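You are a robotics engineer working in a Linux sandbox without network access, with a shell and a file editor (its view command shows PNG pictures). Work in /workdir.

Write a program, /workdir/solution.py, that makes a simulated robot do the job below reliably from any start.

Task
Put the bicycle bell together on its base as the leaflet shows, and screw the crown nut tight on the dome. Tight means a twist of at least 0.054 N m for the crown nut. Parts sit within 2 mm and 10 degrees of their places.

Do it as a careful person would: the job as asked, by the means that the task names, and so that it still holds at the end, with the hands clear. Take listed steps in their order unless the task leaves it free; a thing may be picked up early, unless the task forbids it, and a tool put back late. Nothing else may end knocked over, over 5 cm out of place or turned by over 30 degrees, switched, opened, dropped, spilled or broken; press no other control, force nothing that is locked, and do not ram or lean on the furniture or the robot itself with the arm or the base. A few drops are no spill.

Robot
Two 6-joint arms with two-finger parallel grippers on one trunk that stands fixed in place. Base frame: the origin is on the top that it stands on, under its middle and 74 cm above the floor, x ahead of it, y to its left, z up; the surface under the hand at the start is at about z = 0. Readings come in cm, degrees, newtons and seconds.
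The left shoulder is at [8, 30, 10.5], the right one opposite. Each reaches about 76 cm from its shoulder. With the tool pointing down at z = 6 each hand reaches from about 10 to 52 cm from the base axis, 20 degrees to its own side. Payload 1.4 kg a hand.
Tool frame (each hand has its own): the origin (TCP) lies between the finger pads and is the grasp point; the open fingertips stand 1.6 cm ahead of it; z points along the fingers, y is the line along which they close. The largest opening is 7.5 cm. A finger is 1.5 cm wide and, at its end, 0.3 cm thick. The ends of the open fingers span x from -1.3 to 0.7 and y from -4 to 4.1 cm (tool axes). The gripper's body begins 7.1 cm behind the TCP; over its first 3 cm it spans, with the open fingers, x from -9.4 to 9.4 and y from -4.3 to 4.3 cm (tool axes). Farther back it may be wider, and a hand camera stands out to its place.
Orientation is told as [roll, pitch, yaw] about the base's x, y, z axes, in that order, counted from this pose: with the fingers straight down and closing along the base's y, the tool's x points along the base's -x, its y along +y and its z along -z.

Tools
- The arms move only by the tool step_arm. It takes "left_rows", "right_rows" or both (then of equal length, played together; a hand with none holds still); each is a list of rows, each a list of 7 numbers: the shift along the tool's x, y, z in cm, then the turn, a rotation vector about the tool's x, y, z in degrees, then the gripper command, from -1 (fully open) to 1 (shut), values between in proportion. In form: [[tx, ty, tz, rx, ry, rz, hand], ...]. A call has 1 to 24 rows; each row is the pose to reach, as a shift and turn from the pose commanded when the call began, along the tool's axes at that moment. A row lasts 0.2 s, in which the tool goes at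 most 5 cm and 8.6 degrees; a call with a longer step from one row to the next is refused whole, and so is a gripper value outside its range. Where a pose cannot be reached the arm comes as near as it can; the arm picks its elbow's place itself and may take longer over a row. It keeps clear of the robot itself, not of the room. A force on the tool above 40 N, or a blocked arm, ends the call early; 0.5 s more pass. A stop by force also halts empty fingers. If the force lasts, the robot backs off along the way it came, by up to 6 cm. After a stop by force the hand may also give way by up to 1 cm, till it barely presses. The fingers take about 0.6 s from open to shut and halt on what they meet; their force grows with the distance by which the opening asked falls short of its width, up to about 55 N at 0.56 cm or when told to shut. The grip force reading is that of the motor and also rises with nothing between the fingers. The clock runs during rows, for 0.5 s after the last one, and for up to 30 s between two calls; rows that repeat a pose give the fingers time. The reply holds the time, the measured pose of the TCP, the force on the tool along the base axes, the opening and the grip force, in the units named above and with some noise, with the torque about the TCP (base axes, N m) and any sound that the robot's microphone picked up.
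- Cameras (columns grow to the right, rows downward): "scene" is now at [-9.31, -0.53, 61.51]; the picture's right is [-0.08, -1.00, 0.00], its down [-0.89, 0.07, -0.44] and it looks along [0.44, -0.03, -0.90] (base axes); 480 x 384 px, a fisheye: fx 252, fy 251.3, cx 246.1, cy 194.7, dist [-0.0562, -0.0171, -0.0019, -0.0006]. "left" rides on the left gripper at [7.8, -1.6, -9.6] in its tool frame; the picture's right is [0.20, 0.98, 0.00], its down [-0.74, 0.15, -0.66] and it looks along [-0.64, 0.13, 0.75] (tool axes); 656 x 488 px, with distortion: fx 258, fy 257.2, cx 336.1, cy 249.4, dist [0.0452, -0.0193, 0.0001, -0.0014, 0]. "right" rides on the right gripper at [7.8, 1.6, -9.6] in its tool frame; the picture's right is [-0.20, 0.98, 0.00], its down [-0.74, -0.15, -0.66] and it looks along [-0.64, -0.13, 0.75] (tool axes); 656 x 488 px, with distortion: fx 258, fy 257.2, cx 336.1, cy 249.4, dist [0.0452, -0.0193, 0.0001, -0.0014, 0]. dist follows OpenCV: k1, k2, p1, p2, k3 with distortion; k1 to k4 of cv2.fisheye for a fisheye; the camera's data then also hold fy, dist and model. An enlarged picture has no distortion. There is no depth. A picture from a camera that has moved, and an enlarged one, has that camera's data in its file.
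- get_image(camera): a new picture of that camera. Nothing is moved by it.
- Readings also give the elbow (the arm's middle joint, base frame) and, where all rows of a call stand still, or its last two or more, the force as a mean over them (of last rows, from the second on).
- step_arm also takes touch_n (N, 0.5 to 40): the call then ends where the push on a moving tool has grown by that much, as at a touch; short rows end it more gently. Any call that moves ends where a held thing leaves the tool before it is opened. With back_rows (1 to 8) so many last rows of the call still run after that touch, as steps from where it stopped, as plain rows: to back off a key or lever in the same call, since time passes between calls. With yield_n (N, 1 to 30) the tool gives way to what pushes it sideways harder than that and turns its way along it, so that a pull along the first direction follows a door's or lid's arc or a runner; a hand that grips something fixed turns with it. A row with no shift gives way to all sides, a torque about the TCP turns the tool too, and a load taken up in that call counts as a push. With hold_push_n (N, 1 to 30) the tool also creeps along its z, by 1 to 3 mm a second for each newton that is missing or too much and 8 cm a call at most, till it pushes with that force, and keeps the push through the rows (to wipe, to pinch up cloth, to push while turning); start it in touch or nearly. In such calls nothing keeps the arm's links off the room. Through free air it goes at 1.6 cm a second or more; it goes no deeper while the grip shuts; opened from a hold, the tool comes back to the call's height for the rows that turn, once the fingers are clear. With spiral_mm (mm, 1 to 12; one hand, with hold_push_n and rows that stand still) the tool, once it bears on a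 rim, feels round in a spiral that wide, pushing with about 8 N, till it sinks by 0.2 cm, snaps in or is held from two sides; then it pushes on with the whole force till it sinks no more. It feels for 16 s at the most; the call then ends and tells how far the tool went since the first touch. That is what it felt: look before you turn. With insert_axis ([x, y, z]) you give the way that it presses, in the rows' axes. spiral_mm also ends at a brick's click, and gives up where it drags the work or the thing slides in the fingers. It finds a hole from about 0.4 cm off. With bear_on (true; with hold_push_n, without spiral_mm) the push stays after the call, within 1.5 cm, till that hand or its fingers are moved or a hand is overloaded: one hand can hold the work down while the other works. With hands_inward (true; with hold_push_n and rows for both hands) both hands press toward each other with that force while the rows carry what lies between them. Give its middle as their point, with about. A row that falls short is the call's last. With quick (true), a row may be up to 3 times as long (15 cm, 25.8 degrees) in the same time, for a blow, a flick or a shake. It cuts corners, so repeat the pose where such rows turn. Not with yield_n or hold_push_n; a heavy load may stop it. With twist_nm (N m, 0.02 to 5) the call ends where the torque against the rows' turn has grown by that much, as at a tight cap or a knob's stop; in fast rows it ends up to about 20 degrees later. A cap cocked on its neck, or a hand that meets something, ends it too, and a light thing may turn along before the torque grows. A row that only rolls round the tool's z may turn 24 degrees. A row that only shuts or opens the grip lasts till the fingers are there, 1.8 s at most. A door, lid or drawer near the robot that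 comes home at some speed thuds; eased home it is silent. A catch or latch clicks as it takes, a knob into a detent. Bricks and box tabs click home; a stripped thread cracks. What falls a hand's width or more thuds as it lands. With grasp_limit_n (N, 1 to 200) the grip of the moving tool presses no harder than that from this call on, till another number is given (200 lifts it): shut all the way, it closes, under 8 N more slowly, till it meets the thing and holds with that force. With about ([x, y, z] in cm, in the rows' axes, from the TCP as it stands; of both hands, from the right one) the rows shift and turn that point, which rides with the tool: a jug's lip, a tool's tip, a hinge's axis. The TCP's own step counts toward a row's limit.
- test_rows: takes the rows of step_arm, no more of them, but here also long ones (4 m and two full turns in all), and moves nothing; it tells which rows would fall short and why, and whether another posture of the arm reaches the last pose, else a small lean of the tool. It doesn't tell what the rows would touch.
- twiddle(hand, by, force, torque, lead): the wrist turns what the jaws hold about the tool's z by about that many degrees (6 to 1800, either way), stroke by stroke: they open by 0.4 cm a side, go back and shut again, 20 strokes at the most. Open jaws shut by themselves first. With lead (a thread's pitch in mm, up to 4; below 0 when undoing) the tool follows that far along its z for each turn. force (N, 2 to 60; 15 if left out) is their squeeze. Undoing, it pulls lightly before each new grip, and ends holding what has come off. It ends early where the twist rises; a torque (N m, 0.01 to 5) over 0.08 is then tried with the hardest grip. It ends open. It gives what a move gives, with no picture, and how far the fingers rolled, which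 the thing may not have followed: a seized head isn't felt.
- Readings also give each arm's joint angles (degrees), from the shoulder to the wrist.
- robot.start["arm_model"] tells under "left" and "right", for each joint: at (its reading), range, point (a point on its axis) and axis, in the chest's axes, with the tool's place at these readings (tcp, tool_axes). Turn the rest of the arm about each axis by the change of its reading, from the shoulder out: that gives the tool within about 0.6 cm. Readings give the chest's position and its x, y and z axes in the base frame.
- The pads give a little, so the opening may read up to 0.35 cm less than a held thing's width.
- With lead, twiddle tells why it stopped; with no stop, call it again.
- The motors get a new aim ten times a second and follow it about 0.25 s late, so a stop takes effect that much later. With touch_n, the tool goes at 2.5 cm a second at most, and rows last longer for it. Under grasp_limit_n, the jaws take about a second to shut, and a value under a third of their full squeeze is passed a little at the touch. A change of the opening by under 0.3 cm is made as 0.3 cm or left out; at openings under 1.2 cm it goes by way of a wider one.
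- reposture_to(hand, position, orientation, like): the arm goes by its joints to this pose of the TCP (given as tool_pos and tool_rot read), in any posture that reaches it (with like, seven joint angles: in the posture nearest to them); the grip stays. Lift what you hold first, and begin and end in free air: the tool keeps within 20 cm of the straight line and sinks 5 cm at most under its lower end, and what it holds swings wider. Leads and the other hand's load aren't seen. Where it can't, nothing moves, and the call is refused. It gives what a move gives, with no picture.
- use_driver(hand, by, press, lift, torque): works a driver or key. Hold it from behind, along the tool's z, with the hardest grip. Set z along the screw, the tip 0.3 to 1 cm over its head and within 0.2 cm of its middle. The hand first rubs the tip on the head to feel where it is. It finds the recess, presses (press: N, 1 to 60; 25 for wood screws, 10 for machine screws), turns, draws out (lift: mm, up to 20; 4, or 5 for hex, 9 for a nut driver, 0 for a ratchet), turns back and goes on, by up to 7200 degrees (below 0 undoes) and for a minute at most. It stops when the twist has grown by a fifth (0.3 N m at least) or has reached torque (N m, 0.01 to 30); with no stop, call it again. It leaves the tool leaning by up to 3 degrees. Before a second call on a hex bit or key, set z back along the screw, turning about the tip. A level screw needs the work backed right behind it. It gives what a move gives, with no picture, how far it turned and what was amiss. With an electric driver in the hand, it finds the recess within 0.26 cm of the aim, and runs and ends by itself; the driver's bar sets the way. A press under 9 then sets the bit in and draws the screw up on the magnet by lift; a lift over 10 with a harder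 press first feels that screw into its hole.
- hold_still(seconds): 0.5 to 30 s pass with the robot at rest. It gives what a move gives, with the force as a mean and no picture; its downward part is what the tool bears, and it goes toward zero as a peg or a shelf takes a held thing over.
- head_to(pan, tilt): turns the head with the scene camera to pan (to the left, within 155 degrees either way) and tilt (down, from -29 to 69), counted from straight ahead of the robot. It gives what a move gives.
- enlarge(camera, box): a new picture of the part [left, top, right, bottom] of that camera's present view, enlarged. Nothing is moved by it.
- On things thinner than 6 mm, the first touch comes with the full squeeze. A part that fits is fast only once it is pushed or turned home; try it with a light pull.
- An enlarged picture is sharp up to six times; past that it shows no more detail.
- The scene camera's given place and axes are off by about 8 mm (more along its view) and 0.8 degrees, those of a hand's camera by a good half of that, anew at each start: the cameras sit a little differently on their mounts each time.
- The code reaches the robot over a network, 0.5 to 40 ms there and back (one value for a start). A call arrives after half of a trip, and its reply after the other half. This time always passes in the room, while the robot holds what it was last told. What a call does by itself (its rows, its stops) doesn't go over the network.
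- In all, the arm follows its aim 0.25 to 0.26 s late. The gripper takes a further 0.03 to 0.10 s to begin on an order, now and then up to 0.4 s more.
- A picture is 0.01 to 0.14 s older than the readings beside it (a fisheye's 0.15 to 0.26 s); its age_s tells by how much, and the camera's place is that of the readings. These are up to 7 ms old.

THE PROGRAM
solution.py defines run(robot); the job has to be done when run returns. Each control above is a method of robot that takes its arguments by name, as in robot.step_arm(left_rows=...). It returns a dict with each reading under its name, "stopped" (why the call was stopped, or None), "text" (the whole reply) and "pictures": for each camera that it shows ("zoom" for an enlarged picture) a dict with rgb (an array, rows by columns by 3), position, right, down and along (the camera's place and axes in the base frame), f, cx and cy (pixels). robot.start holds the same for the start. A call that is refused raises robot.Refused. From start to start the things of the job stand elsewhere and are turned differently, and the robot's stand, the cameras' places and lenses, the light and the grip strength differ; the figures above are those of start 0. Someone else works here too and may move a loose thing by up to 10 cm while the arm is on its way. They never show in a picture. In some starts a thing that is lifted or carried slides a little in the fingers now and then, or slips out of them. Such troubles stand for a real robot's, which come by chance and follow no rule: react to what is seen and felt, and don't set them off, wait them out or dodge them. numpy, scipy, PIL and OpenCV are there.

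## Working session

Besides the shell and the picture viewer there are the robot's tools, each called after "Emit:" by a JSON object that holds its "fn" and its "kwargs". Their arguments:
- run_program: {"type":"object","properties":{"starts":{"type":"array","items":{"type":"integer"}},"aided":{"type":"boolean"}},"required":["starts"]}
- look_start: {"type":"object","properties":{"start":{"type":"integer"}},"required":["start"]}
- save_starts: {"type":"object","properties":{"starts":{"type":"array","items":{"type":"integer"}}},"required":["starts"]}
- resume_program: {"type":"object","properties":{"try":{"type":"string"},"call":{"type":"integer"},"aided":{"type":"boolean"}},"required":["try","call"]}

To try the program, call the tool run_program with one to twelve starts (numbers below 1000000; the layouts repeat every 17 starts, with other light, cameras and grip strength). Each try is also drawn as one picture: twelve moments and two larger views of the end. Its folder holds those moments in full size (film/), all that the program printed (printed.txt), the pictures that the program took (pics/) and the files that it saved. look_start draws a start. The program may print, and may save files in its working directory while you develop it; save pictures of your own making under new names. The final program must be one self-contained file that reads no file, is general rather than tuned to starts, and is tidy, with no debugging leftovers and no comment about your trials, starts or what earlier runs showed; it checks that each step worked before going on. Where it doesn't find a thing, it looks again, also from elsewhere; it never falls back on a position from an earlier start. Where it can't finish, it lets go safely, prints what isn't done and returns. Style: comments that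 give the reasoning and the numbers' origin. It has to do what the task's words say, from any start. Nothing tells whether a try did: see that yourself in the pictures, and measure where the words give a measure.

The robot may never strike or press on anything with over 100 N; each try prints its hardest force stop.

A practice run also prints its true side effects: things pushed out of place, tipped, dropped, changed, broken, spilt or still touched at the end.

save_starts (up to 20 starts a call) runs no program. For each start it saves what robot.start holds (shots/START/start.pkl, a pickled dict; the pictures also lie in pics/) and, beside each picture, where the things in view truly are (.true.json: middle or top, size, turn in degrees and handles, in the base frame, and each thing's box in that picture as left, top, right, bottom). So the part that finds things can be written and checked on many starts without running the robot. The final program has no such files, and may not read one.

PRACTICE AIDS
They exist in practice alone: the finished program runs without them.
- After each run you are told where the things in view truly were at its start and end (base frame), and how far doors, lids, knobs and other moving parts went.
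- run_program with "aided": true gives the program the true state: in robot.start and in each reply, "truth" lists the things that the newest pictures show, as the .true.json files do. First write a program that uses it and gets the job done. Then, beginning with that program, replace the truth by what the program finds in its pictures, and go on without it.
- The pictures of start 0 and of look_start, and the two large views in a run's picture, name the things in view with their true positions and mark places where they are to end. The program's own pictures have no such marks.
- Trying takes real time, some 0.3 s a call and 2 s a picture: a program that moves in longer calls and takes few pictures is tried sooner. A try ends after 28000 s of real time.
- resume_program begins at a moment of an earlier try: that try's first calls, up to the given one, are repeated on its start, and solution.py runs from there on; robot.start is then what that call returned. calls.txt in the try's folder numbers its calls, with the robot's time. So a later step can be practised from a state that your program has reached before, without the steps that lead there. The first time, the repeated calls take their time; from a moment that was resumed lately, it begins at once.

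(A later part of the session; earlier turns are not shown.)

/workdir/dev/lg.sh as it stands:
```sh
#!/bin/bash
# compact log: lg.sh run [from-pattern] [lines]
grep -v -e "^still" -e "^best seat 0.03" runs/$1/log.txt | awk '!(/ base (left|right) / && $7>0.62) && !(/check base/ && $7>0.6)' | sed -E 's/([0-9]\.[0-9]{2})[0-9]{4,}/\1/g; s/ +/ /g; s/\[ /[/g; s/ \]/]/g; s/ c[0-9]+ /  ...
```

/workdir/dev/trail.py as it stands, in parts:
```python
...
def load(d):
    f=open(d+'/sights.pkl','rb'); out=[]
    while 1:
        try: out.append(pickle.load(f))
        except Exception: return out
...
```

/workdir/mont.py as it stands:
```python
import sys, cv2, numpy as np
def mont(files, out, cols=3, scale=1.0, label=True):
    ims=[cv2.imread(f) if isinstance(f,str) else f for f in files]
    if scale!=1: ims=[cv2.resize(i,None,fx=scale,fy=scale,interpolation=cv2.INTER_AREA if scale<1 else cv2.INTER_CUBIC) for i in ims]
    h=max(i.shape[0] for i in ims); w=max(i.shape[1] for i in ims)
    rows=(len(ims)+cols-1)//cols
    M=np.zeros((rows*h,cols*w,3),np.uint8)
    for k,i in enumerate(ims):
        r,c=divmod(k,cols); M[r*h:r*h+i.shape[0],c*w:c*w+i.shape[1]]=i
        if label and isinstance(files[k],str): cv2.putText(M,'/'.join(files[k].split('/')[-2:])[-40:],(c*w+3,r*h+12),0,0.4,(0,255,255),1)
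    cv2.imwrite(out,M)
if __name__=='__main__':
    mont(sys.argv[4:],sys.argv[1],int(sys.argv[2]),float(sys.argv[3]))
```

View /workdir/v.png

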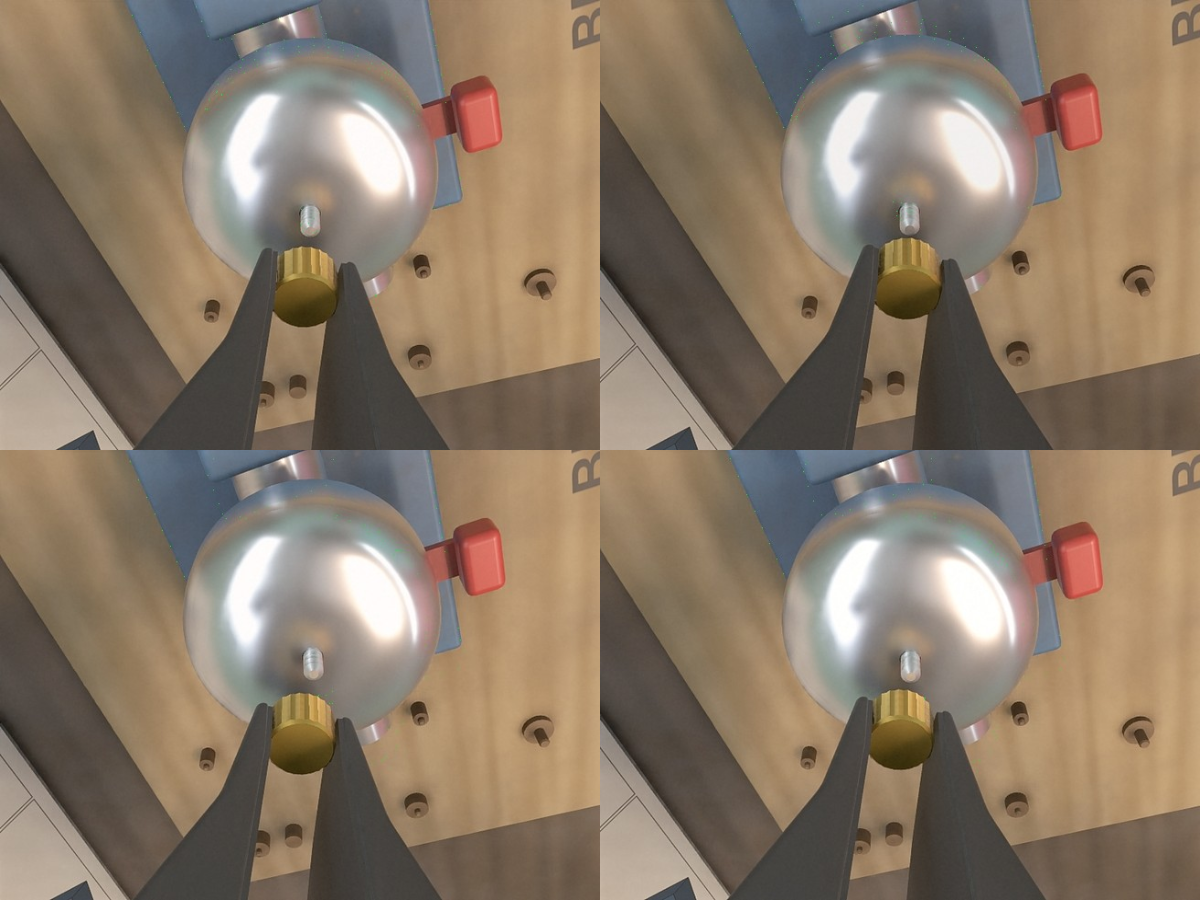

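```bash
cd /workdir; W=200 dev/lg.sh 026_start145 "FINAL thumb" 85
```

```text
FINAL thumb lever [-0.01 0.01 -0. -0.15 -0.05 -0.12] 0.78
#60 t143 scan bell dome 0.49 sup 0.65 n 143 [1.24 -10.82 -6.24 -0.39 1. 28.54]
#62 t149 inspect lever spring 0.12 t97 sup 0.71 n 335 [0.01 -0.7 1.95 72.31 -75.7 -63.62]
oracle left hand would fall short: row 16, 17 (row 16: joint 6 at its end (1 is at the shoulder); short by 1.0 cm and 126.0 degrees; another posture of the arm reaches the last pose)
oracle left hand would fall short: row 17, 18, 19 (row 17: joint 6 at its end (1 is at the shoulder); short by 1.0 cm and 126.0 degrees; another posture of the arm reaches the last pose)
oracle left hand would fall short: row 17, 18, 19 (row 17: joint 6 at its end (1 is at the shoulder); short by 1.0 cm and 125.0 degrees; another posture of the arm reaches the last pose)
oracle left hand would fall short: row 17, 18, 19, 20 (row 17: joint 6 at its end (1 is at the shoulder); short by 1.1 cm and 128.0 degrees; another posture of the arm reaches the last pose)
oracle left hand would fall short: row 17, 18, 19, 20 (row 17: joint 4, 6 at its end (1 is at the shoulder); short by 0.9 cm and 125.0 degrees; another posture of the arm reaches the last pose)
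#63 t173 inspect lever spring 0.04 t82 sup 0.81 n 342 [0.3 1.24 2.88 81.94 -8.85 10.61]
#64 t190 inspect lever spring 0.01 t39 sup 0.41 n 319 [-2.01 -1.93 0.33 -23.57 -36.21 83.31]
#66 t206 inspect lever spring 0.01 t151 sup 0.69 n 335 [-2.45 2.22 1.6 -2.93 -173.62 -44.19]
#68 t227 inspect lever spring 0.01 t148 sup 0.54 n 257 [-1.92 0.66 0.45 133.32 63.97 6.19]
#70 t242 inspect lever spring 0.11 t101 sup 0.68 n 227 [2.75 2.46 -1.24 77.14 77.21 64.3]
#72 t257 inspect lever spring 0.01 t146 sup 0.99 n 35 [-3.55 0.54 0.3 107.84 108.36 32.87]
#74 t274 inspect lever spring 0.03 t156 sup 0.71 n 69 [2.79 1.17 0.19 112.68 -119.09 -28.3]
#76 t296 inspect lever spring 0.02 t0 sup 0.56 n 64 [-2.24 -1.2 0.83 0. 0.02 143.28]
#79 t320 inspect lever spring 0.92 t2 sup 0.79 n 342 [0.04 0.15 0.34 2.63 -0.51 73.89]
PLAN lever spring left m1.90 sl0.08 pl0.4 [38.83 7.92 0.05] t2 [-9. -2. 74.] [-11. 0. 9.] [0.3 -0.03 0.12]
oracle left hand would fall short: row 16, 17, 18 (row 16: joint 6 at its end (1 is at the shoulder); short by 0.5 cm and 147.0 degrees; another posture of the arm reaches the last pose)
oracle left hand would fall short: row 17, 18, 19, 20 (row 17: joint 6 at its end (1 is at the shoulder); short by 0.5 cm and 147.0 degrees; another posture of the arm reaches the last pose)
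oracle left hand would fall short: row 17, 18, 19, 20, 21 (row 17: joint 6 at its end (1 is at the shoulder); short by 0.5 cm and 153.0 degrees; another posture of the arm reaches the last pose)
oracle left hand would fall short: row 18, 19, 20, 21, 22 (row 18: joint 4, 6 at its end (1 is at the shoulder); short by 0.5 cm and 147.0 degrees; another posture of the arm reaches the last pose)
oracle left hand would fall short: row 18, 19, 20, 21, 22, 23 (row 18: joint 4 at its end (1 is at the shoulder); short by 0.6 cm and 210.0 degrees; another posture of the arm reaches the last pose)
PLAN lever spring right m1.65 sl0.08 pl0.4 [38.83 7.92 0.05] t2 [-9. -7. 74.] [-11. -5. 9.] [0.32 -0.03 0.12]
#80 t352 part lever spring sup 0.68 n 331 [-0.17 -0.04 0.69 -1.44 4.79 -0.91]
#81 t356 part lever spring sup 0.62 n 271 [-0.08 0.14 -0.08 0.01 -0.02 -0.04]
#82 t362 part lever spring sup 0.56 n 282 [0.01 0.08 -0.2 0.02 0.01 -0.1]
#83 t368 part lever spring sup 0.56 n 278 [0.01 0.08 0.01 0.02 -0.01 -0.05]
#84 t374 part lever spring sup 0.56 n 276 [0.02 0.03 0.01 0.01 0. 0.05]
#85 t380 part lever spring sup 0.59 n 296 [0.64 -0.2 -0.71 3.19 -4.95 2.29]
#86 t386 part lever spring sup 0.61 n 308 [-0.09 -0.32 -0.09 -0.81 -0.23 -0.26]
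#87 t392 part lever spring sup 0.60 n 307 [-0.12 -0.05 0.01 -0.21 0.79 -0.25]
#88 t398 part lever spring sup 0.59 n 306 [-0.01 -0.03 0. -0.01 -0.02 -0.17]
#89 t403 part lever spring sup 0.56 n 295 [-0.01 0.01 0.01 0. -0.02 0.05]
TROUBLE lever spring the fingers don't get around the lever spring
#91 t413 scan bell dome 0.53 sup 0.67 n 144 [1.27 -10.78 -6.22 0.21 1.26 12.62]
#92 t413 scan lever spring 0.52 sup 0.68 n 87 [-9.93 7.42 -6.14 87.57 -88.34 -54.93]
#93 t427 inspect lever spring 0.57 t2 sup 0.65 n 323 [-0.27 -0.08 0.69 -1.75 -1.36 74.27]
PLAN lever spring right m-0.32 sl0.0 pl0.7 [38.96 8.15 0.02] t2 [-2. -15. 75.] TURN [0.63 0. 0.18]
#94 t440 part lever spring sup 0.59 n 332 [0.03 -0.07 -0.19 5.95 -2.3 0.69]
#95 t446 part lever spring sup 0.51 n 292 [0.4 -0.09 -0.1 -5.19 11.16 -0.28]
#96 t452 part lever spring sup 0.50 n 292 [0.21 -0.05 -0.17 -0.2 0.05 -0.84]
TROUBLE lever spring the lever spring isn't where it was seen
#98 t461 scan bell dome 0.49 sup 0.64 n 145 [1.3 -10.77 -6.23 -0.18 0.94 7.81]
#99 t461 scan lever spring 0.44 sup 0.56 n 145 [-8.61 0.43 -6.24 2.65 -1.91 80.11]
#100 t477 inspect lever spring 0.14 t0 sup 0.42 n 355 [0.8 0.29 -0.45 -0. 0.01 89.79]
#101 t509 inspect lever spring -0.01 t0 sup 0.09 n 329 [1.08 -1.08 -0.96 -0. 0. 154.43]
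#102 t527 inspect lever spring -0.01 t0 sup 0.20 n 333 [-1.56 -0.41 0.49 -0.01 0. 153.12]
#104 t545 inspect lever spring 0.03 t10 sup 0.86 n 55 [-2.01 0.78 0.43 6.88 -14.46 -175.84]
#106 t567 inspect lever spring 0.01 t37 sup 0.58 n 333 [-2.48 -1.8 0.56 -36.48 -4.24 1.46]
#107 t584 inspect lever spring 0.13 t106 sup 0.94 n 150 [-2.8 0.75 1.24 79.26 -81.28 -59.72]
#109 t594 inspect lever spring 0.05 t104 sup 0.57 n 229 [2.93 -2.33 -0.42 79.42 79.58 62.14]
#111 t618 inspect lever spring 0.08 t90 sup 0.63 n 170 [-2.18 -3.5 -0. 58.46 94.06 102.99]
#113 t639 inspect lever spring 0.01 t146 sup 0.64 n 105 [-0.1 -4.63 0. 0.39 -172.17 -52.24]
#115 t672 inspect lever spring 0.56 t61 sup 0.71 n 327 [0.01 -0.31 -0.02 42.57 50.47 72.35]
PLAN lever spring left m-4.82 sl0.25 pl0.4 [38.55 7.88 0.46] t61 [-9. -19. -2.] TURN [0. 0.12 0.08]
#116 t692 part lever spring sup 0.67 n 339 [-0.09 1.03 0.36 14.06 2.08 2.18]
#117 t694 part lever spring sup 0.61 n 341 [-0.08 0.72 0.28 5.94 0.69 -1.1]
#118 t700 part lever spring sup 0.50 n 304 [-0.13 0.05 -0.12 0.33 0.24 1.01]
#119 t705 part lever spring sup 0.53 n 304 [-0.19 0.53 0.05 0.31 -0.11 2.45]
#120 t711 part lever spring sup 0.64 n 339 [-0.1 -0.1 -0.05 -0.65 -0.06 2.4]
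#121 t717 part lever spring sup 0.64 n 339 [-0.28 0.65 -0.01 -0.42 0.02 -1.09]
#122 t723 part lever spring sup 0.65 n 339 [0.16 0.18 -0.05 0.15 0.2 1.14]
#123 t728 part lever spring sup 0.63 n 339 [0.02 0.38 -0.04 0.57 -0.02 0.75]
#124 t734 part lever spring sup 0.54 n 304 [-0.32 0.5 -0.29 -0.33 0.12 -1.36]
stopped ['time_s: 735.4', "left joints allow a turn about the tool's z of: [160.0, -80.0]", 'stops so far: 1, the hardest at 48 N', 'stopped in row 2 (left hand): the force on the tool passed its limi
TROUBLE lever spring the left hand stopped short (stopped in row 2 (left hand): the force on the tool passed its limit at 48 N (the readings are from after the stop); the commanded pose is now the mea
#126 t740 scan bell dome 0.54 sup 0.67 n 145 [1.31 -10.78 -6.24 -0.4 0.86 -7.28]
lag [-0.4 -0.04 -0.14 0.39 -0.91 0.24]
#128 t746 inspect lever spring -0.01 t104 sup 0.08 n 324 [-1.3 0.12 -0.12 84.87 -70.88 -55.32]
#129 t773 inspect lever spring 0.02 t103 sup 0.60 n 302 [-0. 0.68 1.83 92.27 -68.59 -72.25]
lag [-0.45 -0.05 -0.04 0.11 -0.33 0.28]
#130 t783 inspect lever spring 0.02 t145 sup 0.58 n 328 [-1.57 -1.46 0.8 113.39 101.78 35.06]
#132 t800 inspect lever spring 0.01 t25 sup 0.53 n 237 [-2.65 -0.03 0.03 2.02 -25.26 4.84]
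#134 t814 inspect lever spring 0.03 t148 sup 0.54 n 205 [-0.25 2.15 0.27 148.51 -13.45 -12.22]
#136 t828 inspect lever spring 0.09 t100 sup 0.69 n 238 [2.85 1.82 -0.71 81.9 73.46 68.81]
#138 t841 inspect lever spring 0.02 t93 sup 0.98 n 125 [-3.11 1.87 0.59 70.6 -71.61 -67.56]
#140 t856 inspect lever spring 0.07 t35 sup 0.81 n 78 [2.29 -0.68 0.13 39.99 18. 125.39]
#142 t878 inspect lever spring 0.01 t0 sup 0.75 n 26 [-2.08 -0.28 -0.16 0. -0. 103.36]
#145 t902 inspect lever spring 0.88 t0 sup 0.77 n 344 [0.27 -0.11 -0.32 0.03 -0.02 74.6]
PLAN lever spring left m-0.31 sl0.25 pl0.4 [38.72 7.86 0.01] t0 [-0. -35. -105.] TURN [-0.53 0. 0.2]
#146 t911 part lever spring sup 0.76 n 275 [-0.07 0.06 0.19 -0.01 0.01 0.26]
#147 t912 part lever spring sup 0.67 n 264 [-0.16 0. 0.01 0. 0.02 -0.1]
#148 t918 part lever spring sup 0.65 n 227 [-0.09 -0.1 0.07 -0.01 0.03 -0.77]
#149 t924 part lever spring sup 0.63 n 244 [0.11 -0.03 -0.06 -0.01 0.05 0.27]
```

```bash
cd /workdir; python3 mont.py v.png 3 0.62 runs/026_start145/n0{79,80,81,82,85,89,93,94,95}_0.jpg; cat shots/9/pics/*scene*.true.json 2>/dev/null | python3 -c "
import json,sys
d=json.load(sys.stdin)
for t in (d if isinstance(d,list) else d.get('things',d)): print(str(t)[:220])" | head -20
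```

```text
{'name': 'thumb lever', 'centre': [33.7, 6.5, 2.2], 'size': [2.7, 4.6, 1.0], 'yaw': -90.0, 'tilt': 0, 'foot_top_z': [1.7, 2.7], 'box': [208, 121, 217, 134]}
{'name': 'lever spring', 'centre': [38.8, 7.7, 0.3], 'size': [3.2, 0.7, 0.6], 'yaw': 74.0, 'tilt': 0, 'foot_top_z': [0.0, 0.6]}
{'name': 'rotor arm', 'centre': [20.7, -10.2, 1.9], 'size': [4.3, 1.1, 1.9], 'yaw': -64.0, 'tilt': 0, 'foot_top_z': [0.9, 2.8], 'box': [267, 158, 281, 168]}
{'name': 'bell dome', 'centre': [29.2, -17.8, 2.0], 'size': [5.8, 5.8, 2.2], 'yaw': 12.0, 'tilt': 0, 'foot_top_z': [0.9, 3.1], 'box': [286, 128, 306, 147]}
{'name': 'crown nut', 'centre': [36.3, -29.8, 0.5], 'size': [1.4, 1.4, 1.0], 'yaw': -20.0, 'tilt': 0, 'foot_top_z': [0.0, 1.0]}
{'name': 'bell leaflet', 'centre': [52.8, -11.4, 13.3], 'size': [42.0, 19.3, 26.5], 'yaw': -87.0, 'tilt': 0, 'foot_top_z': [0.0, 26.5], 'box': [185, 15, 345, 114]}
{'name': 'bell base', 'centre': [28.0, -7.0, 5.7], 'size': [11.2, 7.6, 9.5], 'yaw': -90.0, 'tilt': 0, 'foot_top_z': [0.9, 10.4], 'box': [239, 122, 282, 154]}
{'name': 'bell board', 'centre': [28.0, -7.0, 1.0], 'size': [33.0, 20.0, 2.0], 'yaw': -90.0, 'tilt': 0, 'foot_top_z': [0.0, 2.0], 'box': [201, 114, 321, 180]}
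{'name': 'inner tube box', 'centre': [39.0, 70.0, -4.8], 'size': [6.0, 4.5, 12.0], 'yaw': -97.0, 'tilt': 0, 'foot_top_z': [-10.8, 1.2]}
```

View /workdir/v.png

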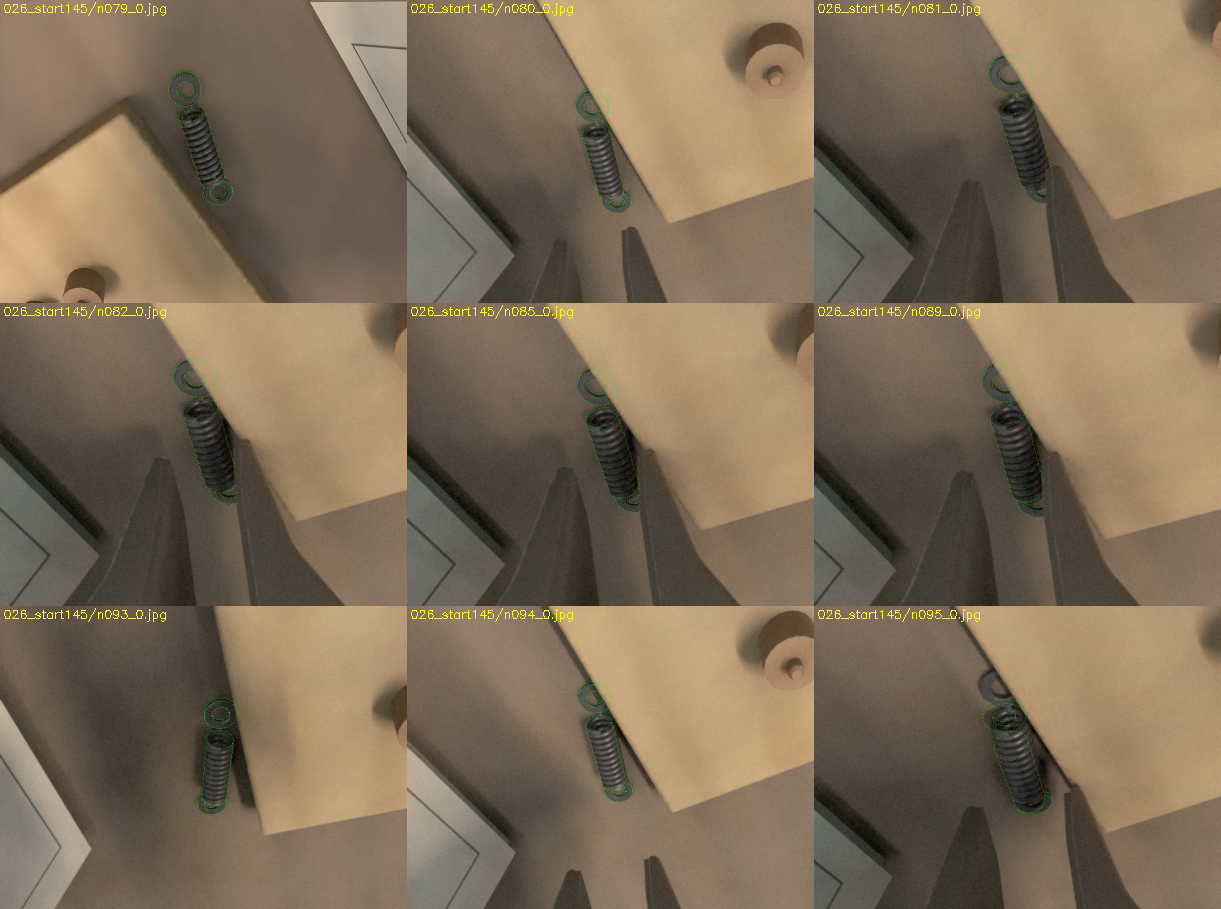

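```bash
cd /workdir; cat src/30_vision.py; sed -n 1,123p src/20_shapes.py
```

```text
# ----------------------------------------------------------------------------------------------
# Pictures, and fitting solids to the edges in them.
# ----------------------------------------------------------------------------------------------

def camera_pose(data):
    axes = np.stack([data["right"], data["down"], data["along"]], 1)
    return pose(data["position"], Rotation.from_matrix(axes).as_matrix())


def box_around(lens, camera, point, span):
    """The box in a camera's own, distorted view that covers `span` cm to each side of the point, or None."""
    seen = apply(inv(camera), point)
    if seen[2] < 0.3 * norm(seen):
        return None
    K = np.array([[lens["f"], 0, lens["cx"]], [0, lens.get("fy", lens["f"]), lens["cy"]], [0, 0, 1.0]])
    project = cv2.fisheye.projectPoints if lens.get("model") == "fisheye" else cv2.projectPoints
    middle = project(seen[None, None], np.zeros(3), np.zeros(3), K, np.array(lens["dist"], float))[0].ravel()
    size = np.array(lens["rgb"].shape[1::-1])
    if (middle < 10).any() or (middle > size - 10).any():
        return None
    # Pictures are sharp up to six times, so a smaller box would show nothing more.
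    half = np.clip(span * lens["f"] / seen[2] * size / size[1], size / 12, size / 2)
    middle = np.clip(middle, half, size - half)
    return [int(v) for v in np.r_[middle - half, middle + half]]


class Picture:
    """An enlarged picture, which has no distortion; `camera` is the best guess of its camera's pose."""

    def __init__(self, data, camera, cast=(0.0, 0.0)):
        self.rgb = np.asarray(data["rgb"], np.float32)
        self.height, self.width = self.rgb.shape[:2]
        self.f = np.array([data["f"], data.get("fy", data["f"])], float)
        self.centre = np.array([data["cx"], data["cy"]], float)
        self.camera, self.cast = camera, cast
        self.maps = {}

    def pixels(self, points):
        return self.project(apply(inv(self.camera), points))

    def ground(self, pixels, height):
        """Where the pixels' rays meet the level plane at that height."""
        rays = self.rays(pixels) @ self.camera[:3, :3].T
        return self.camera[:3, 3] + rays * (height - self.camera[2, 3]) / np.minimum(rays[..., 2:], -1e-3)

    def project(self, points):
        return points[..., :2] / np.maximum(points[..., 2:], 1e-3) * self.f + self.centre

    def rays(self, pixels):
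        flat = (np.asarray(pixels, float) - self.centre) / self.f
        return np.concatenate([flat, np.ones_like(flat[..., :1])], -1)

    def inside(self, pixels, margin=0):
        return ((pixels >= margin) & (pixels <= np.array([self.width, self.height]) - 1 - margin)).all(-1)

    def read(self, pixels, image=None):
        grid = pixels.reshape(len(pixels), -1, 2).astype(np.float32)
        image = self.rgb if image is None else image
        values = cv2.remap(image, grid, None, cv2.INTER_LINEAR, borderMode=cv2.BORDER_REPLICATE)
        return values.reshape(pixels.shape[:-1] + image.shape[2:])


def enlarged(robot, name, lens, camera, cast, point, span):
    """A new, enlarged picture around the point, or None if that is out of the camera's view."""
    box = box_around(lens, camera, point, span)
    return box and Picture(robot.enlarge(camera=name, box=box)["pictures"]["zoom"], camera, cast)


def hidden(points, triangles, slack=0.03):
    """Which points lie behind one of the triangles, as seen from the origin."""
    normal = np.cross(triangles[:, 1] - triangles[:, 0], triangles[:, 2] - triangles[:, 0])
    reach = (normal * triangles[:, 0]).sum(1)
    facing = (reach < -1e-9) & (triangles[:, :, 2].min(1) > 0.1)
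    triangles, normal, reach = triangles[facing], normal[facing], reach[facing]
    corners = (triangles[..., :2] / triangles[..., 2:]).astype(np.float32)
    flat = (points[:, :2] / points[:, 2:]).astype(np.float32)
    low, high = corners.min(1), corners.max(1)
    u, v = flat[:, :1], flat[:, 1:]
    i, j = np.nonzero((u >= low[:, 0]) & (u <= high[:, 0]) & (v >= low[:, 1]) & (v <= high[:, 1]))
    a = corners[j] - flat[i, None]
    b = np.roll(a, -1, 1)
    within = (a[..., 0] * b[..., 1] - a[..., 1] * b[..., 0] <= 0).all(1)
    i, j = i[within], j[within]
    behind = ((points[i] * normal[j]).sum(1) - reach[j]) / norm(normal[j], axis=1) < -slack / 3
    behind &= (1 - reach[j] / np.minimum((points[i] * normal[j]).sum(1), -1e-12)) * points[i, 2] > slack
    result = np.zeros(len(points), bool)
    result[i[behind]] = True
    return result


def in_sight(camera, points, screens):
    """Which points, given in the room's axes, the screens leave open to a camera with that pose."""
    return ~hidden(apply(inv(camera), points), apply(inv(camera), screens.triangles))


def visible_edges(picture, solid, T, screens=None, count=400):
    """About `count` points on the edges that show: their edge, share along it, place, and normal in the picture."""
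    view = inv(picture.camera)
    T = view @ T
    ends = apply(T, solid.ends)
    facing = np.einsum("ekj,ej->ek", solid.normals @ T[:3, :3].T, ends.mean(1)) < 0
    shows = np.where(solid.sharp, facing.any(1), facing[:, 0] != facing[:, 1]) & (ends[:, :, 2].min(1) > 1)
    pixels = picture.project(ends)
    shows &= (pixels.max(1) > 0).all(1) & (pixels.min(1) < (picture.width, picture.height)).all(1)
    edges = np.nonzero(shows)[0]
    run = pixels[edges, 1] - pixels[edges, 0]
    length = norm(run, axis=1)
    total = np.cumsum(np.minimum(length, 2 * picture.width))
    if not len(edges) or total[-1] < 8:
        return np.zeros(0, int), np.zeros(0), np.zeros((0, 3)), np.zeros((0, 2))
    step = max(2.0, total[-1] / (1.5 * count))
    marks = np.arange(step / 2, total[-1], step)
    k = np.searchsorted(total, marks)
    share = 1 - (total[k] - marks) / np.diff(total, prepend=0)[k]
    edges = edges[k]
    points = solid.ends[edges, 0] * (1 - share[:, None]) + solid.ends[edges, 1] * share[:, None]
    seen = apply(T, points)
    triangles = apply(T, solid.triangles)
    if screens is not None:
        triangles = np.concatenate([triangles, apply(view, screens.triangles)])
    good = picture.inside(picture.project(seen), 3) & ~hidden(seen, triangles)
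    across = unit(run[k][:, ::-1] * (1, -1))
    return edges[good], share[good], points[good], across[good]


def edge_candidates(picture, pixels, across, reach, blur):
    """For each pixel, the three clearest edges within `reach` along its normal: distances and weights."""
    pad = int(3 * blur + 2)
    steps = np.arange(-reach - pad, reach + pad + 1.0)
    along = across[:, ::-1] * (1, -1)
    grid = (pixels[:, None, None] + steps[None, :, None, None] * across[:, None, None]
            + np.arange(-2.0, 2.1)[None, None, :, None] * along[:, None, None] * min(blur, 1.0))
    profile = picture.read(grid).mean(2)
    k = np.arange(-pad + 1, pad)
    bell = np.exp(-0.5 * (k / blur) ** 2)
    slope = cv2.filter2D(profile, -1, (k * bell / np.abs(k * bell).sum() * 2)[None].astype(np.float32))
    shade = cv2.filter2D(profile, -1, (bell / bell.sum())[None].astype(np.float32)).mean(2) + 25.0
    power = norm(slope, axis=2)
    left, middle, right = power[:, pad - 1:-pad - 1], power[:, pad:-pad], power[:, pad + 1:-pad + 1]
    contrast = np.where((middle > left) & (middle >= right), middle / shade[:, pad:-pad], 0)
    place = steps[pad:-pad] + 0.5 * (left - right) / np.minimum(left - 2 * middle + right, -1e-6)
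    best = np.argsort(-contrast, 1)[:, :3]
    contrast, place = np.take_along_axis(contrast, best, 1), np.take_along_axis(place, best, 1)
    # Grain makes steps of up to about 4 % of the brightness; an edge of 25 % is as sure as any.
    weight = np.clip((contrast - 0.04) / 0.21, 0, 1) * np.minimum(1, 2.5 * contrast / np.maximum(contrast[:, :1], 1e-6))
    return np.where(weight > 0, place, 1e3), weight


def match(distance, weight, moved, width):
    """Takes the likeliest candidate of each edge point; gives its distance and a weight that drops outliers."""
    gap = distance - moved[:, None]
    merit = weight / (1 + (gap / width) ** 2) ** 2
    best = merit.argmax(1)[:, None]
    return np.take_along_axis(gap, best, 1)[:, 0], np.take_along_axis(merit, best, 1)[:, 0]


def pixel_rates(picture, T, points, across):
    """How far each edge point moves along its normal per cm of shift and degree of turn in the solid's axes."""
    T = inv(picture.camera) @ T
    seen = apply(T, points)
    pull = across * picture.f / seen[:, 2:]
    pull = np.c_[pull, -(pull * seen[:, :2]).sum(1) / seen[:, 2]] @ T[:3, :3]
    return np.c_[pull, np.radians(np.cross(points, pull))]


class Fit:
    """A fitted pose, the share of the solid's visible edges that the picture bears out, and their number."""

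    def __init__(self, T, support=0.0, count=0, covariance=None):
        self.T, self.support, self.count, self.covariance, self.score = T, support, count, covariance, 0.0
        self.pictures = None


def refine(pictures, solid, T, doubt, screens=None, prior=None, reaches=(10, 5, 3), count=400):
    """Fits a pose to the pictures' edges. `doubt` says how far it may lie from `prior`, along and about the room's axes."""
    prior = T if prior is None else prior
    axes = np.kron(np.eye(2), prior[:3, :3])
    stiffness = axes.T @ np.diag(np.asarray(doubt, float) ** -2.0) @ axes
    for reach in reaches:
        views = []
        for picture in pictures:
            _, _, points, across = visible_edges(picture, solid, T, screens, count)
            if len(points) >= 12:
                pixels = picture.pixels(apply(T, points))
                found = edge_candidates(picture, pixels, across, reach, 1.0 if reach < 6 else 1.5)
                views.append((picture, points, across, pixels, *found))
        if not views:
            return Fit(T)
        for width in np.geomspace(reach * 0.6, max(reach * 0.25, 1.0), 6):
            H, pull, borne = stiffness.copy(), stiffness @ offset(T, prior), []
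            for picture, points, across, pixels, distance, weight in views:
                moved = ((picture.pixels(apply(T, points)) - pixels) * across).sum(1)
                gap, merit = match(distance, weight, moved, width)
                J = pixel_rates(picture, T, points, across)
                # Neighbouring edge points err alike, so all of them count as some 60 measurements of 0.5 px.
                W = merit * min(1.0, 60.0 / len(points)) / 0.5 ** 2
                H, pull = H + (J.T * W) @ J, pull + (J.T * W) @ gap
                borne.append(match(distance, np.sqrt(weight), moved, 2.0)[1])
            step = np.linalg.solve(H, pull)
            T = T @ pose(step[:3], step[3:])
    borne = np.concatenate(borne)
    return Fit(T, borne.mean(), len(borne), inv(H))


def edge_maps(picture, shrink):
    """For eight directions, how clearly an edge with that normal passes each pixel of the shrunken picture."""
    if shrink not in picture.maps:
        small = cv2.resize(picture.rgb, None, fx=1 / shrink, fy=1 / shrink, interpolation=cv2.INTER_AREA)
        tones = np.log(cv2.GaussianBlur(small, (0, 0), 0.7) + 25.0)
        du, dv = (cv2.Sobel(tones, -1, *d, scale=0.25) for d in ((1, 0), (0, 1)))
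        power = (du * du + dv * dv).sum(2) + 1e-9
        clear = np.clip((np.sqrt(power) - 0.04) / 0.2, 0, 1)
        maps = []
        for angle in np.arange(8) * np.pi / 8:
            share = ((du * np.cos(angle) + dv * np.sin(angle)) ** 2).sum(2) / power
            response = (clear * share ** 4).astype(np.float32)
            # Less the surroundings' mean, so that a patch full of edges doesn't match everything.
            maps.append(cv2.GaussianBlur(response, (0, 0), 0.8) - 0.7 * cv2.blur(response, (13, 13)))
        picture.maps[shrink] = maps
    return picture.maps[shrink]


def sweep(picture, solid, T, shifts, screens, shrink):
    """How well the solid's edges, moved by each of the shifts, meet the picture's; and how many edge points show."""
    _, _, points, across = visible_edges(picture, solid, T, screens, 200)
    if len(points) < 12:
        return np.zeros(shifts.shape[:-1]), 0
    middle = apply(T, solid.middle())
    moves = (picture.pixels(middle + shifts) - picture.pixels(middle)) / shrink
    r = int(min(np.abs(moves).max(), picture.width / shrink)) + 2
    maps = [np.pad(m, r + 1) for m in edge_maps(picture, shrink)]
    cells = np.round((picture.pixels(apply(T, points)) + 0.5) / shrink - 0.5).astype(int) + 1
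    bins = np.round(np.arctan2(across[:, 1], across[:, 0]) * 8 / np.pi).astype(int) % 8
    score = sum(maps[k][v:v + 2 * r + 1, u:u + 2 * r + 1] for (u, v), k in zip(cells, bins)) / len(points)
    return picture.read(moves + r, score), len(points)


def search(pictures, solid, guesses, spans, doubt, screens=None, tries=4, rough=False):
    """Fits near each guess, which may be off by up to the two or three vectors in `spans`. The best fit comes first.

    Rough guesses, 10 degrees apart, are compared with coarser pictures, and only unlike ones are followed up.
    """
    middle, starts = apply(guesses[0], solid.middle()), []
    scales = np.array([picture.f[0] / max(norm(middle - picture.camera[:3, 3]), 1.0) for picture in pictures])
    shrinks = np.clip(scales * solid.size() / (40 if rough else 70), 1, 8 if rough else 4).astype(int)
    step = (shrinks / scales).min()
    marks = [np.linspace(-1, 1, 2 * int(norm(span) / step) + 3) for span in spans]
    shares = np.stack(np.meshgrid(*marks, indexing="ij"), -1)
    shifts = shares @ np.array(spans, float)
    for T in guesses:
        scores, counts = zip(*(sweep(p, solid, T, shifts, screens, shrink) for p, shrink in zip(pictures, shrinks)))
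        score = np.average(scores, 0, np.sqrt(counts) + 1e-6) * (1 - 0.1 * (shares ** 2).sum(-1))
        peaks = score >= maximum_filter(score, 5)
        starts += [(score[peaks][k], shifted(T, shifts[peaks][k])) for k in np.argsort(-score[peaks])[:tries]]
    chosen = []
    for _, T in sorted(starts, key=lambda start: -start[0]):
        gaps = (offset(other, T) for other in chosen)
        if not rough or all(norm(gap[3:]) > 25 or norm(gap[:3]) > 0.4 * solid.size() for gap in gaps):
            chosen.append(T)
        if len(chosen) == tries:
            break
    reaches = (2 + 2 * shrinks.max(), *([7] if shrinks.max() > 4 else []), 4, 3)
    return sorted((refine(pictures, solid, T, doubt, screens, reaches=reaches, count=250) for T in chosen),
                  key=lambda fit: -fit.support)


def flat(radius):
    """Spans for a search along the ground."""
    return np.eye(3)[:2] * radius


# ----------------------------------------------------------------------------------------------
# The bell. Sizes were measured from close-ups of the parts. The base's frame has its origin where
# the post meets the cup's floor, x away from the lever's gap and z up; a part's frame has its origin
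# on its underside.
# ----------------------------------------------------------------------------------------------

LEVER_PIN, GEAR_PIN, SPRING_PIN = np.array([(-1.3, 0.0), (0.3, -1.38), (1.3, 1.4)])
LEVER_HOOK = np.array([0.1, 1.0])  # the lever's own pin for the spring, from its hub
SPRING_EYE, LINK_EYE, RING_PIN, ROTOR_DECK = 1.266, 1.0565, 1.6, 1.3  # holes and pins from their part's middle
COIL_RADIUS, COIL_PITCH = 0.288, 0.143
PIN_TOP, HOOK_TOP, SHOULDER, POST_TOP = 0.94, 0.75, 2.35, 3.2
DOME_SEAT, NUT_SEAT, THREAD_TOP = 0.5, 2.62, 3.11  # heights of undersides; the last is the nut's where it meets the thread
BOARD_TOP, TABLE_TOP = -6.3, -7.2
BOARD_HALF, PLINTH = np.array([10.0, 16.5]), np.array([3.8, 4.8, -3.6])  # the plinth's half sizes and its top
PEGS = [(-6.2, -8.5, 0.4, 0.8), (-6.2, -13.5, 0.4, 0.8), (-2.05, 8.5, 0.25, 0.8), (0.05, 8.5, 0.25, 0.8),
        (-1.0, 13.5, 0.35, 0.6), (6.5, 13.5, 0.35, 0.8), (4.7, 13.5, 0.3, 0.8), (4.3, 8.0, 0.25, 1.1),
        (6.9, 8.0, 0.25, 1.1), (-6.2, 11.0, 0.45, 1.1)]  # x, y, radius, height

# Sections of a finger: z in the tool's axes, x of its slanting back, and how far its inner and outer
# faces lie outside half the opening. Its front is straight, at x = FRONT.
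FINGER = np.array([(-6.7, -9.4, 0.4, 3.0), (-5.0, -9.4, 0.3, 3.0), (-4.1, -6.3, 0.25, 2.2), (-3.0, -4.65, 0.2, 1.53),
                   (-1.1, -2.97, 0.074, 0.761), (1.45, -0.76, 0.0, 0.318), (1.6, -0.44, 0.0, 0.263)])
FRONT, TIP = 0.57, 1.6


def base_solid():
    arc = (-148.0, 158.0)  # the rim leaves a gap for the lever
    section = ((2.575, -0.2), (2.575, 0.35), (2.7, 0.35), (2.7, -0.2))
    solid = loft(np.stack([at_height(circle(r, n=42, span=arc), z) for r, z in section], 1))
    solid += prism(np.r_[circle(2.575, n=42, span=arc), circle(2.7, n=8, span=(arc[1], arc[0] + 360))], -0.2, 0)
    solid += lathe([(0.25, 0), (0.25, SHOULDER)], n=20) + pin((0, 0), 0.195, SHOULDER, POST_TOP, 0.07)
    solid += pin(LEVER_PIN, 0.18, 0, PIN_TOP, 0.07) + pin(GEAR_PIN, 0.18, 0, PIN_TOP, 0.07)
    solid += lathe([(0.3, 0), (0.3, 0.255)], SPRING_PIN, 20) + pin(SPRING_PIN, 0.125, 0.255, HOOK_TOP, 0.055)
    solid += rounded_box((*-PLINTH[:2], -6.17), PLINTH, 0.2)
    for y in (-3.6, 3.6):
        solid += rounded_box((-1.4, y - 0.6, -4.0), (1.4, y + 0.6, -0.6), 0.2)
    bar = lathe([(0.99, -5.6), (1.11, -5.48), (1.11, 5.48), (0.99, 5.6)], n=32)
    return solid + bar.at(pose((0, 0, -2.0), (90, 0, 0)))


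def lever_solid():
    t = 0.256
    solid = block((-2.3, -0.404, 0), (-0.1, 0.404, t)) + marking(circle(0.195), 0, -1)
    solid += rounded_box((-3.1, -0.7, 0), (-2.19, 0.7, 1.0), 0.2) + lathe([(0.556, 0), (0.556, t + 0.001)])
    solid += lathe([(0.195, t), (0.397, t), (0.397, 0.563), (0.195, 0.563)], hollow=True)
    solid += prism(capsule(0, norm(LEVER_HOOK), 0.303), 0, t).at(level(0, 0, 0, bearing(LEVER_HOOK)))
    solid += pin(LEVER_HOOK, 0.125, t, HOOK_TOP, 0.055)
    return solid + prism(np.r_[[(0, 0)], cog(5, 1.58, 1.7, 0.15, 0.06, -57.3, 7.6)[1:-1]], 0, t)


def spring_solid():
    solid = lathe([(COIL_RADIUS, -0.811), (COIL_RADIUS, 0.811)], n=16).at(pose((0, 0, COIL_RADIUS), (0, 90, 0)))
    for x in (-SPRING_EYE, SPRING_EYE):
        solid += lathe([(0.186, 0), (0.344, 0), (0.344, 0.087), (0.186, 0.087)], (x, 0), hollow=True)
    return solid


def gear_solid():
    wheel = prism(cog(26, 0.843, 0.963, 0.13, 0.06), 0.28, 0.6) + marking(circle(0.195), 0.6)
    return wheel + lathe([(0.45, 0), (0.45, 0.28)]).mute() + marking(circle(0.195), 0, -1)


def link_solid():
    solid = prism(capsule(-LINK_EYE, LINK_EYE, 0.384), 0, 0.325)
    for x in (-LINK_EYE, LINK_EYE):
        solid += marking(circle(0.198, (x, 0)), 0.325) + marking(circle(0.198, (x, 0)), 0, -1)
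    return solid


def rotor_solid():
    solid = prism(capsule(-RING_PIN, RING_PIN, 0.548), 0.995, ROTOR_DECK) + marking(circle(0.267), ROTOR_DECK)
    for x in (-RING_PIN, RING_PIN):
        solid += pin((x, 0), 0.165, ROTOR_DECK, 1.896, 0.074)
    return solid + lathe([(0.5, 0), (0.5, 0.995)]).mute() + marking(circle(0.267), 0, -1)


def ring_solid():
    profile = [(0.296, 0), (0.61, 0), (0.652, 0.042), (0.652, 0.315), (0.61, 0.357), (0.296, 0.357),
               (0.243, 0.304), (0.243, 0.053)]
    return lathe(profile, n=32, hollow=True)


def dome_solid():
    slope = np.radians(np.linspace(0, 86, 12))
    cap = zip(2.912 * np.cos(slope) ** 0.604, 0.88 + 1.257 * np.sin(slope) ** 1.03)
    return lathe([(2.912, 0), *cap], n=40) + marking(circle(0.221), 2.139)


def nut_solid():
    return lathe([(0.649, 0), (0.688, 0.04), (0.688, 0.937), (0.627, 1.0)], n=32) + marking(circle(0.2), 0, -1)


def board_solid():
    """The board in the base's frame, with the pegs on which the kit's parts are laid out."""
    solid = block((*-BOARD_HALF, TABLE_TOP), (*BOARD_HALF, BOARD_TOP))
    for x, y, radius, top in PEGS:
        solid += lathe([(radius, BOARD_TOP), (radius, BOARD_TOP + top)], (x, y), 10).mute()
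    return solid


def fingers(width, reach=-3.0):
    """Both fingers in the tool's axes. Only edges that come nearer the tips than `reach` are known closely."""
    solids = []
    for side in (1, -1):
        rings = [(np.array([(FRONT, width / 2 + inner, z), (FRONT, width / 2 + outer, z), (back, width / 2 + outer, z),
                            (back, width / 2 + inner, z)]) * (1, side, 1))[::side] for z, back, inner, outer in FINGER]
        finger = loft(rings, crease=100.0)
        known = finger.ends[:, :, 2].max(1) > reach
        solids.append(Solid(finger.triangles, finger.ends[known], finger.normals[known], finger.sharp[known]))
    return solids[0] + solids[1]


BASE, BOARD = base_solid(), board_solid()
# The leaflet is an A3 sheet that leans back by 30 degrees; its frame has its origin below its lower edge.
LEAFLET = block((0, -21, -0.1), (30, 21, 0)).at(pose((0, 0, 0.4), (0, -60, 0)))
# The head's mast stands on the origin: a drum, a square block, a neck, and a pole that leans back.
MAST = lathe([(4.97, 0), (4.97, 4.5)], n=32) + (block((-3.3, -3.3, 4.5), (3.3, 3.3, 6.3)) + lathe([(3.2, 6.3), (3.2, 10.5)])
                                                + tube(10.5 * UP, np.array([-7.0, 0, 30]), 1.8)).mute()
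# Boxes around the gripper's body and around the camera on its stalk, in the tool's axes, as the other hand sees them.
BODY = np.array([[(-9.4, -4.4, -15.0), (1.0, 4.4, -6.0)], [(1.0, -3.8, -12.8), (10.5, 3.8, -8.9)]])
ARM_RADIUS = 5.0
```

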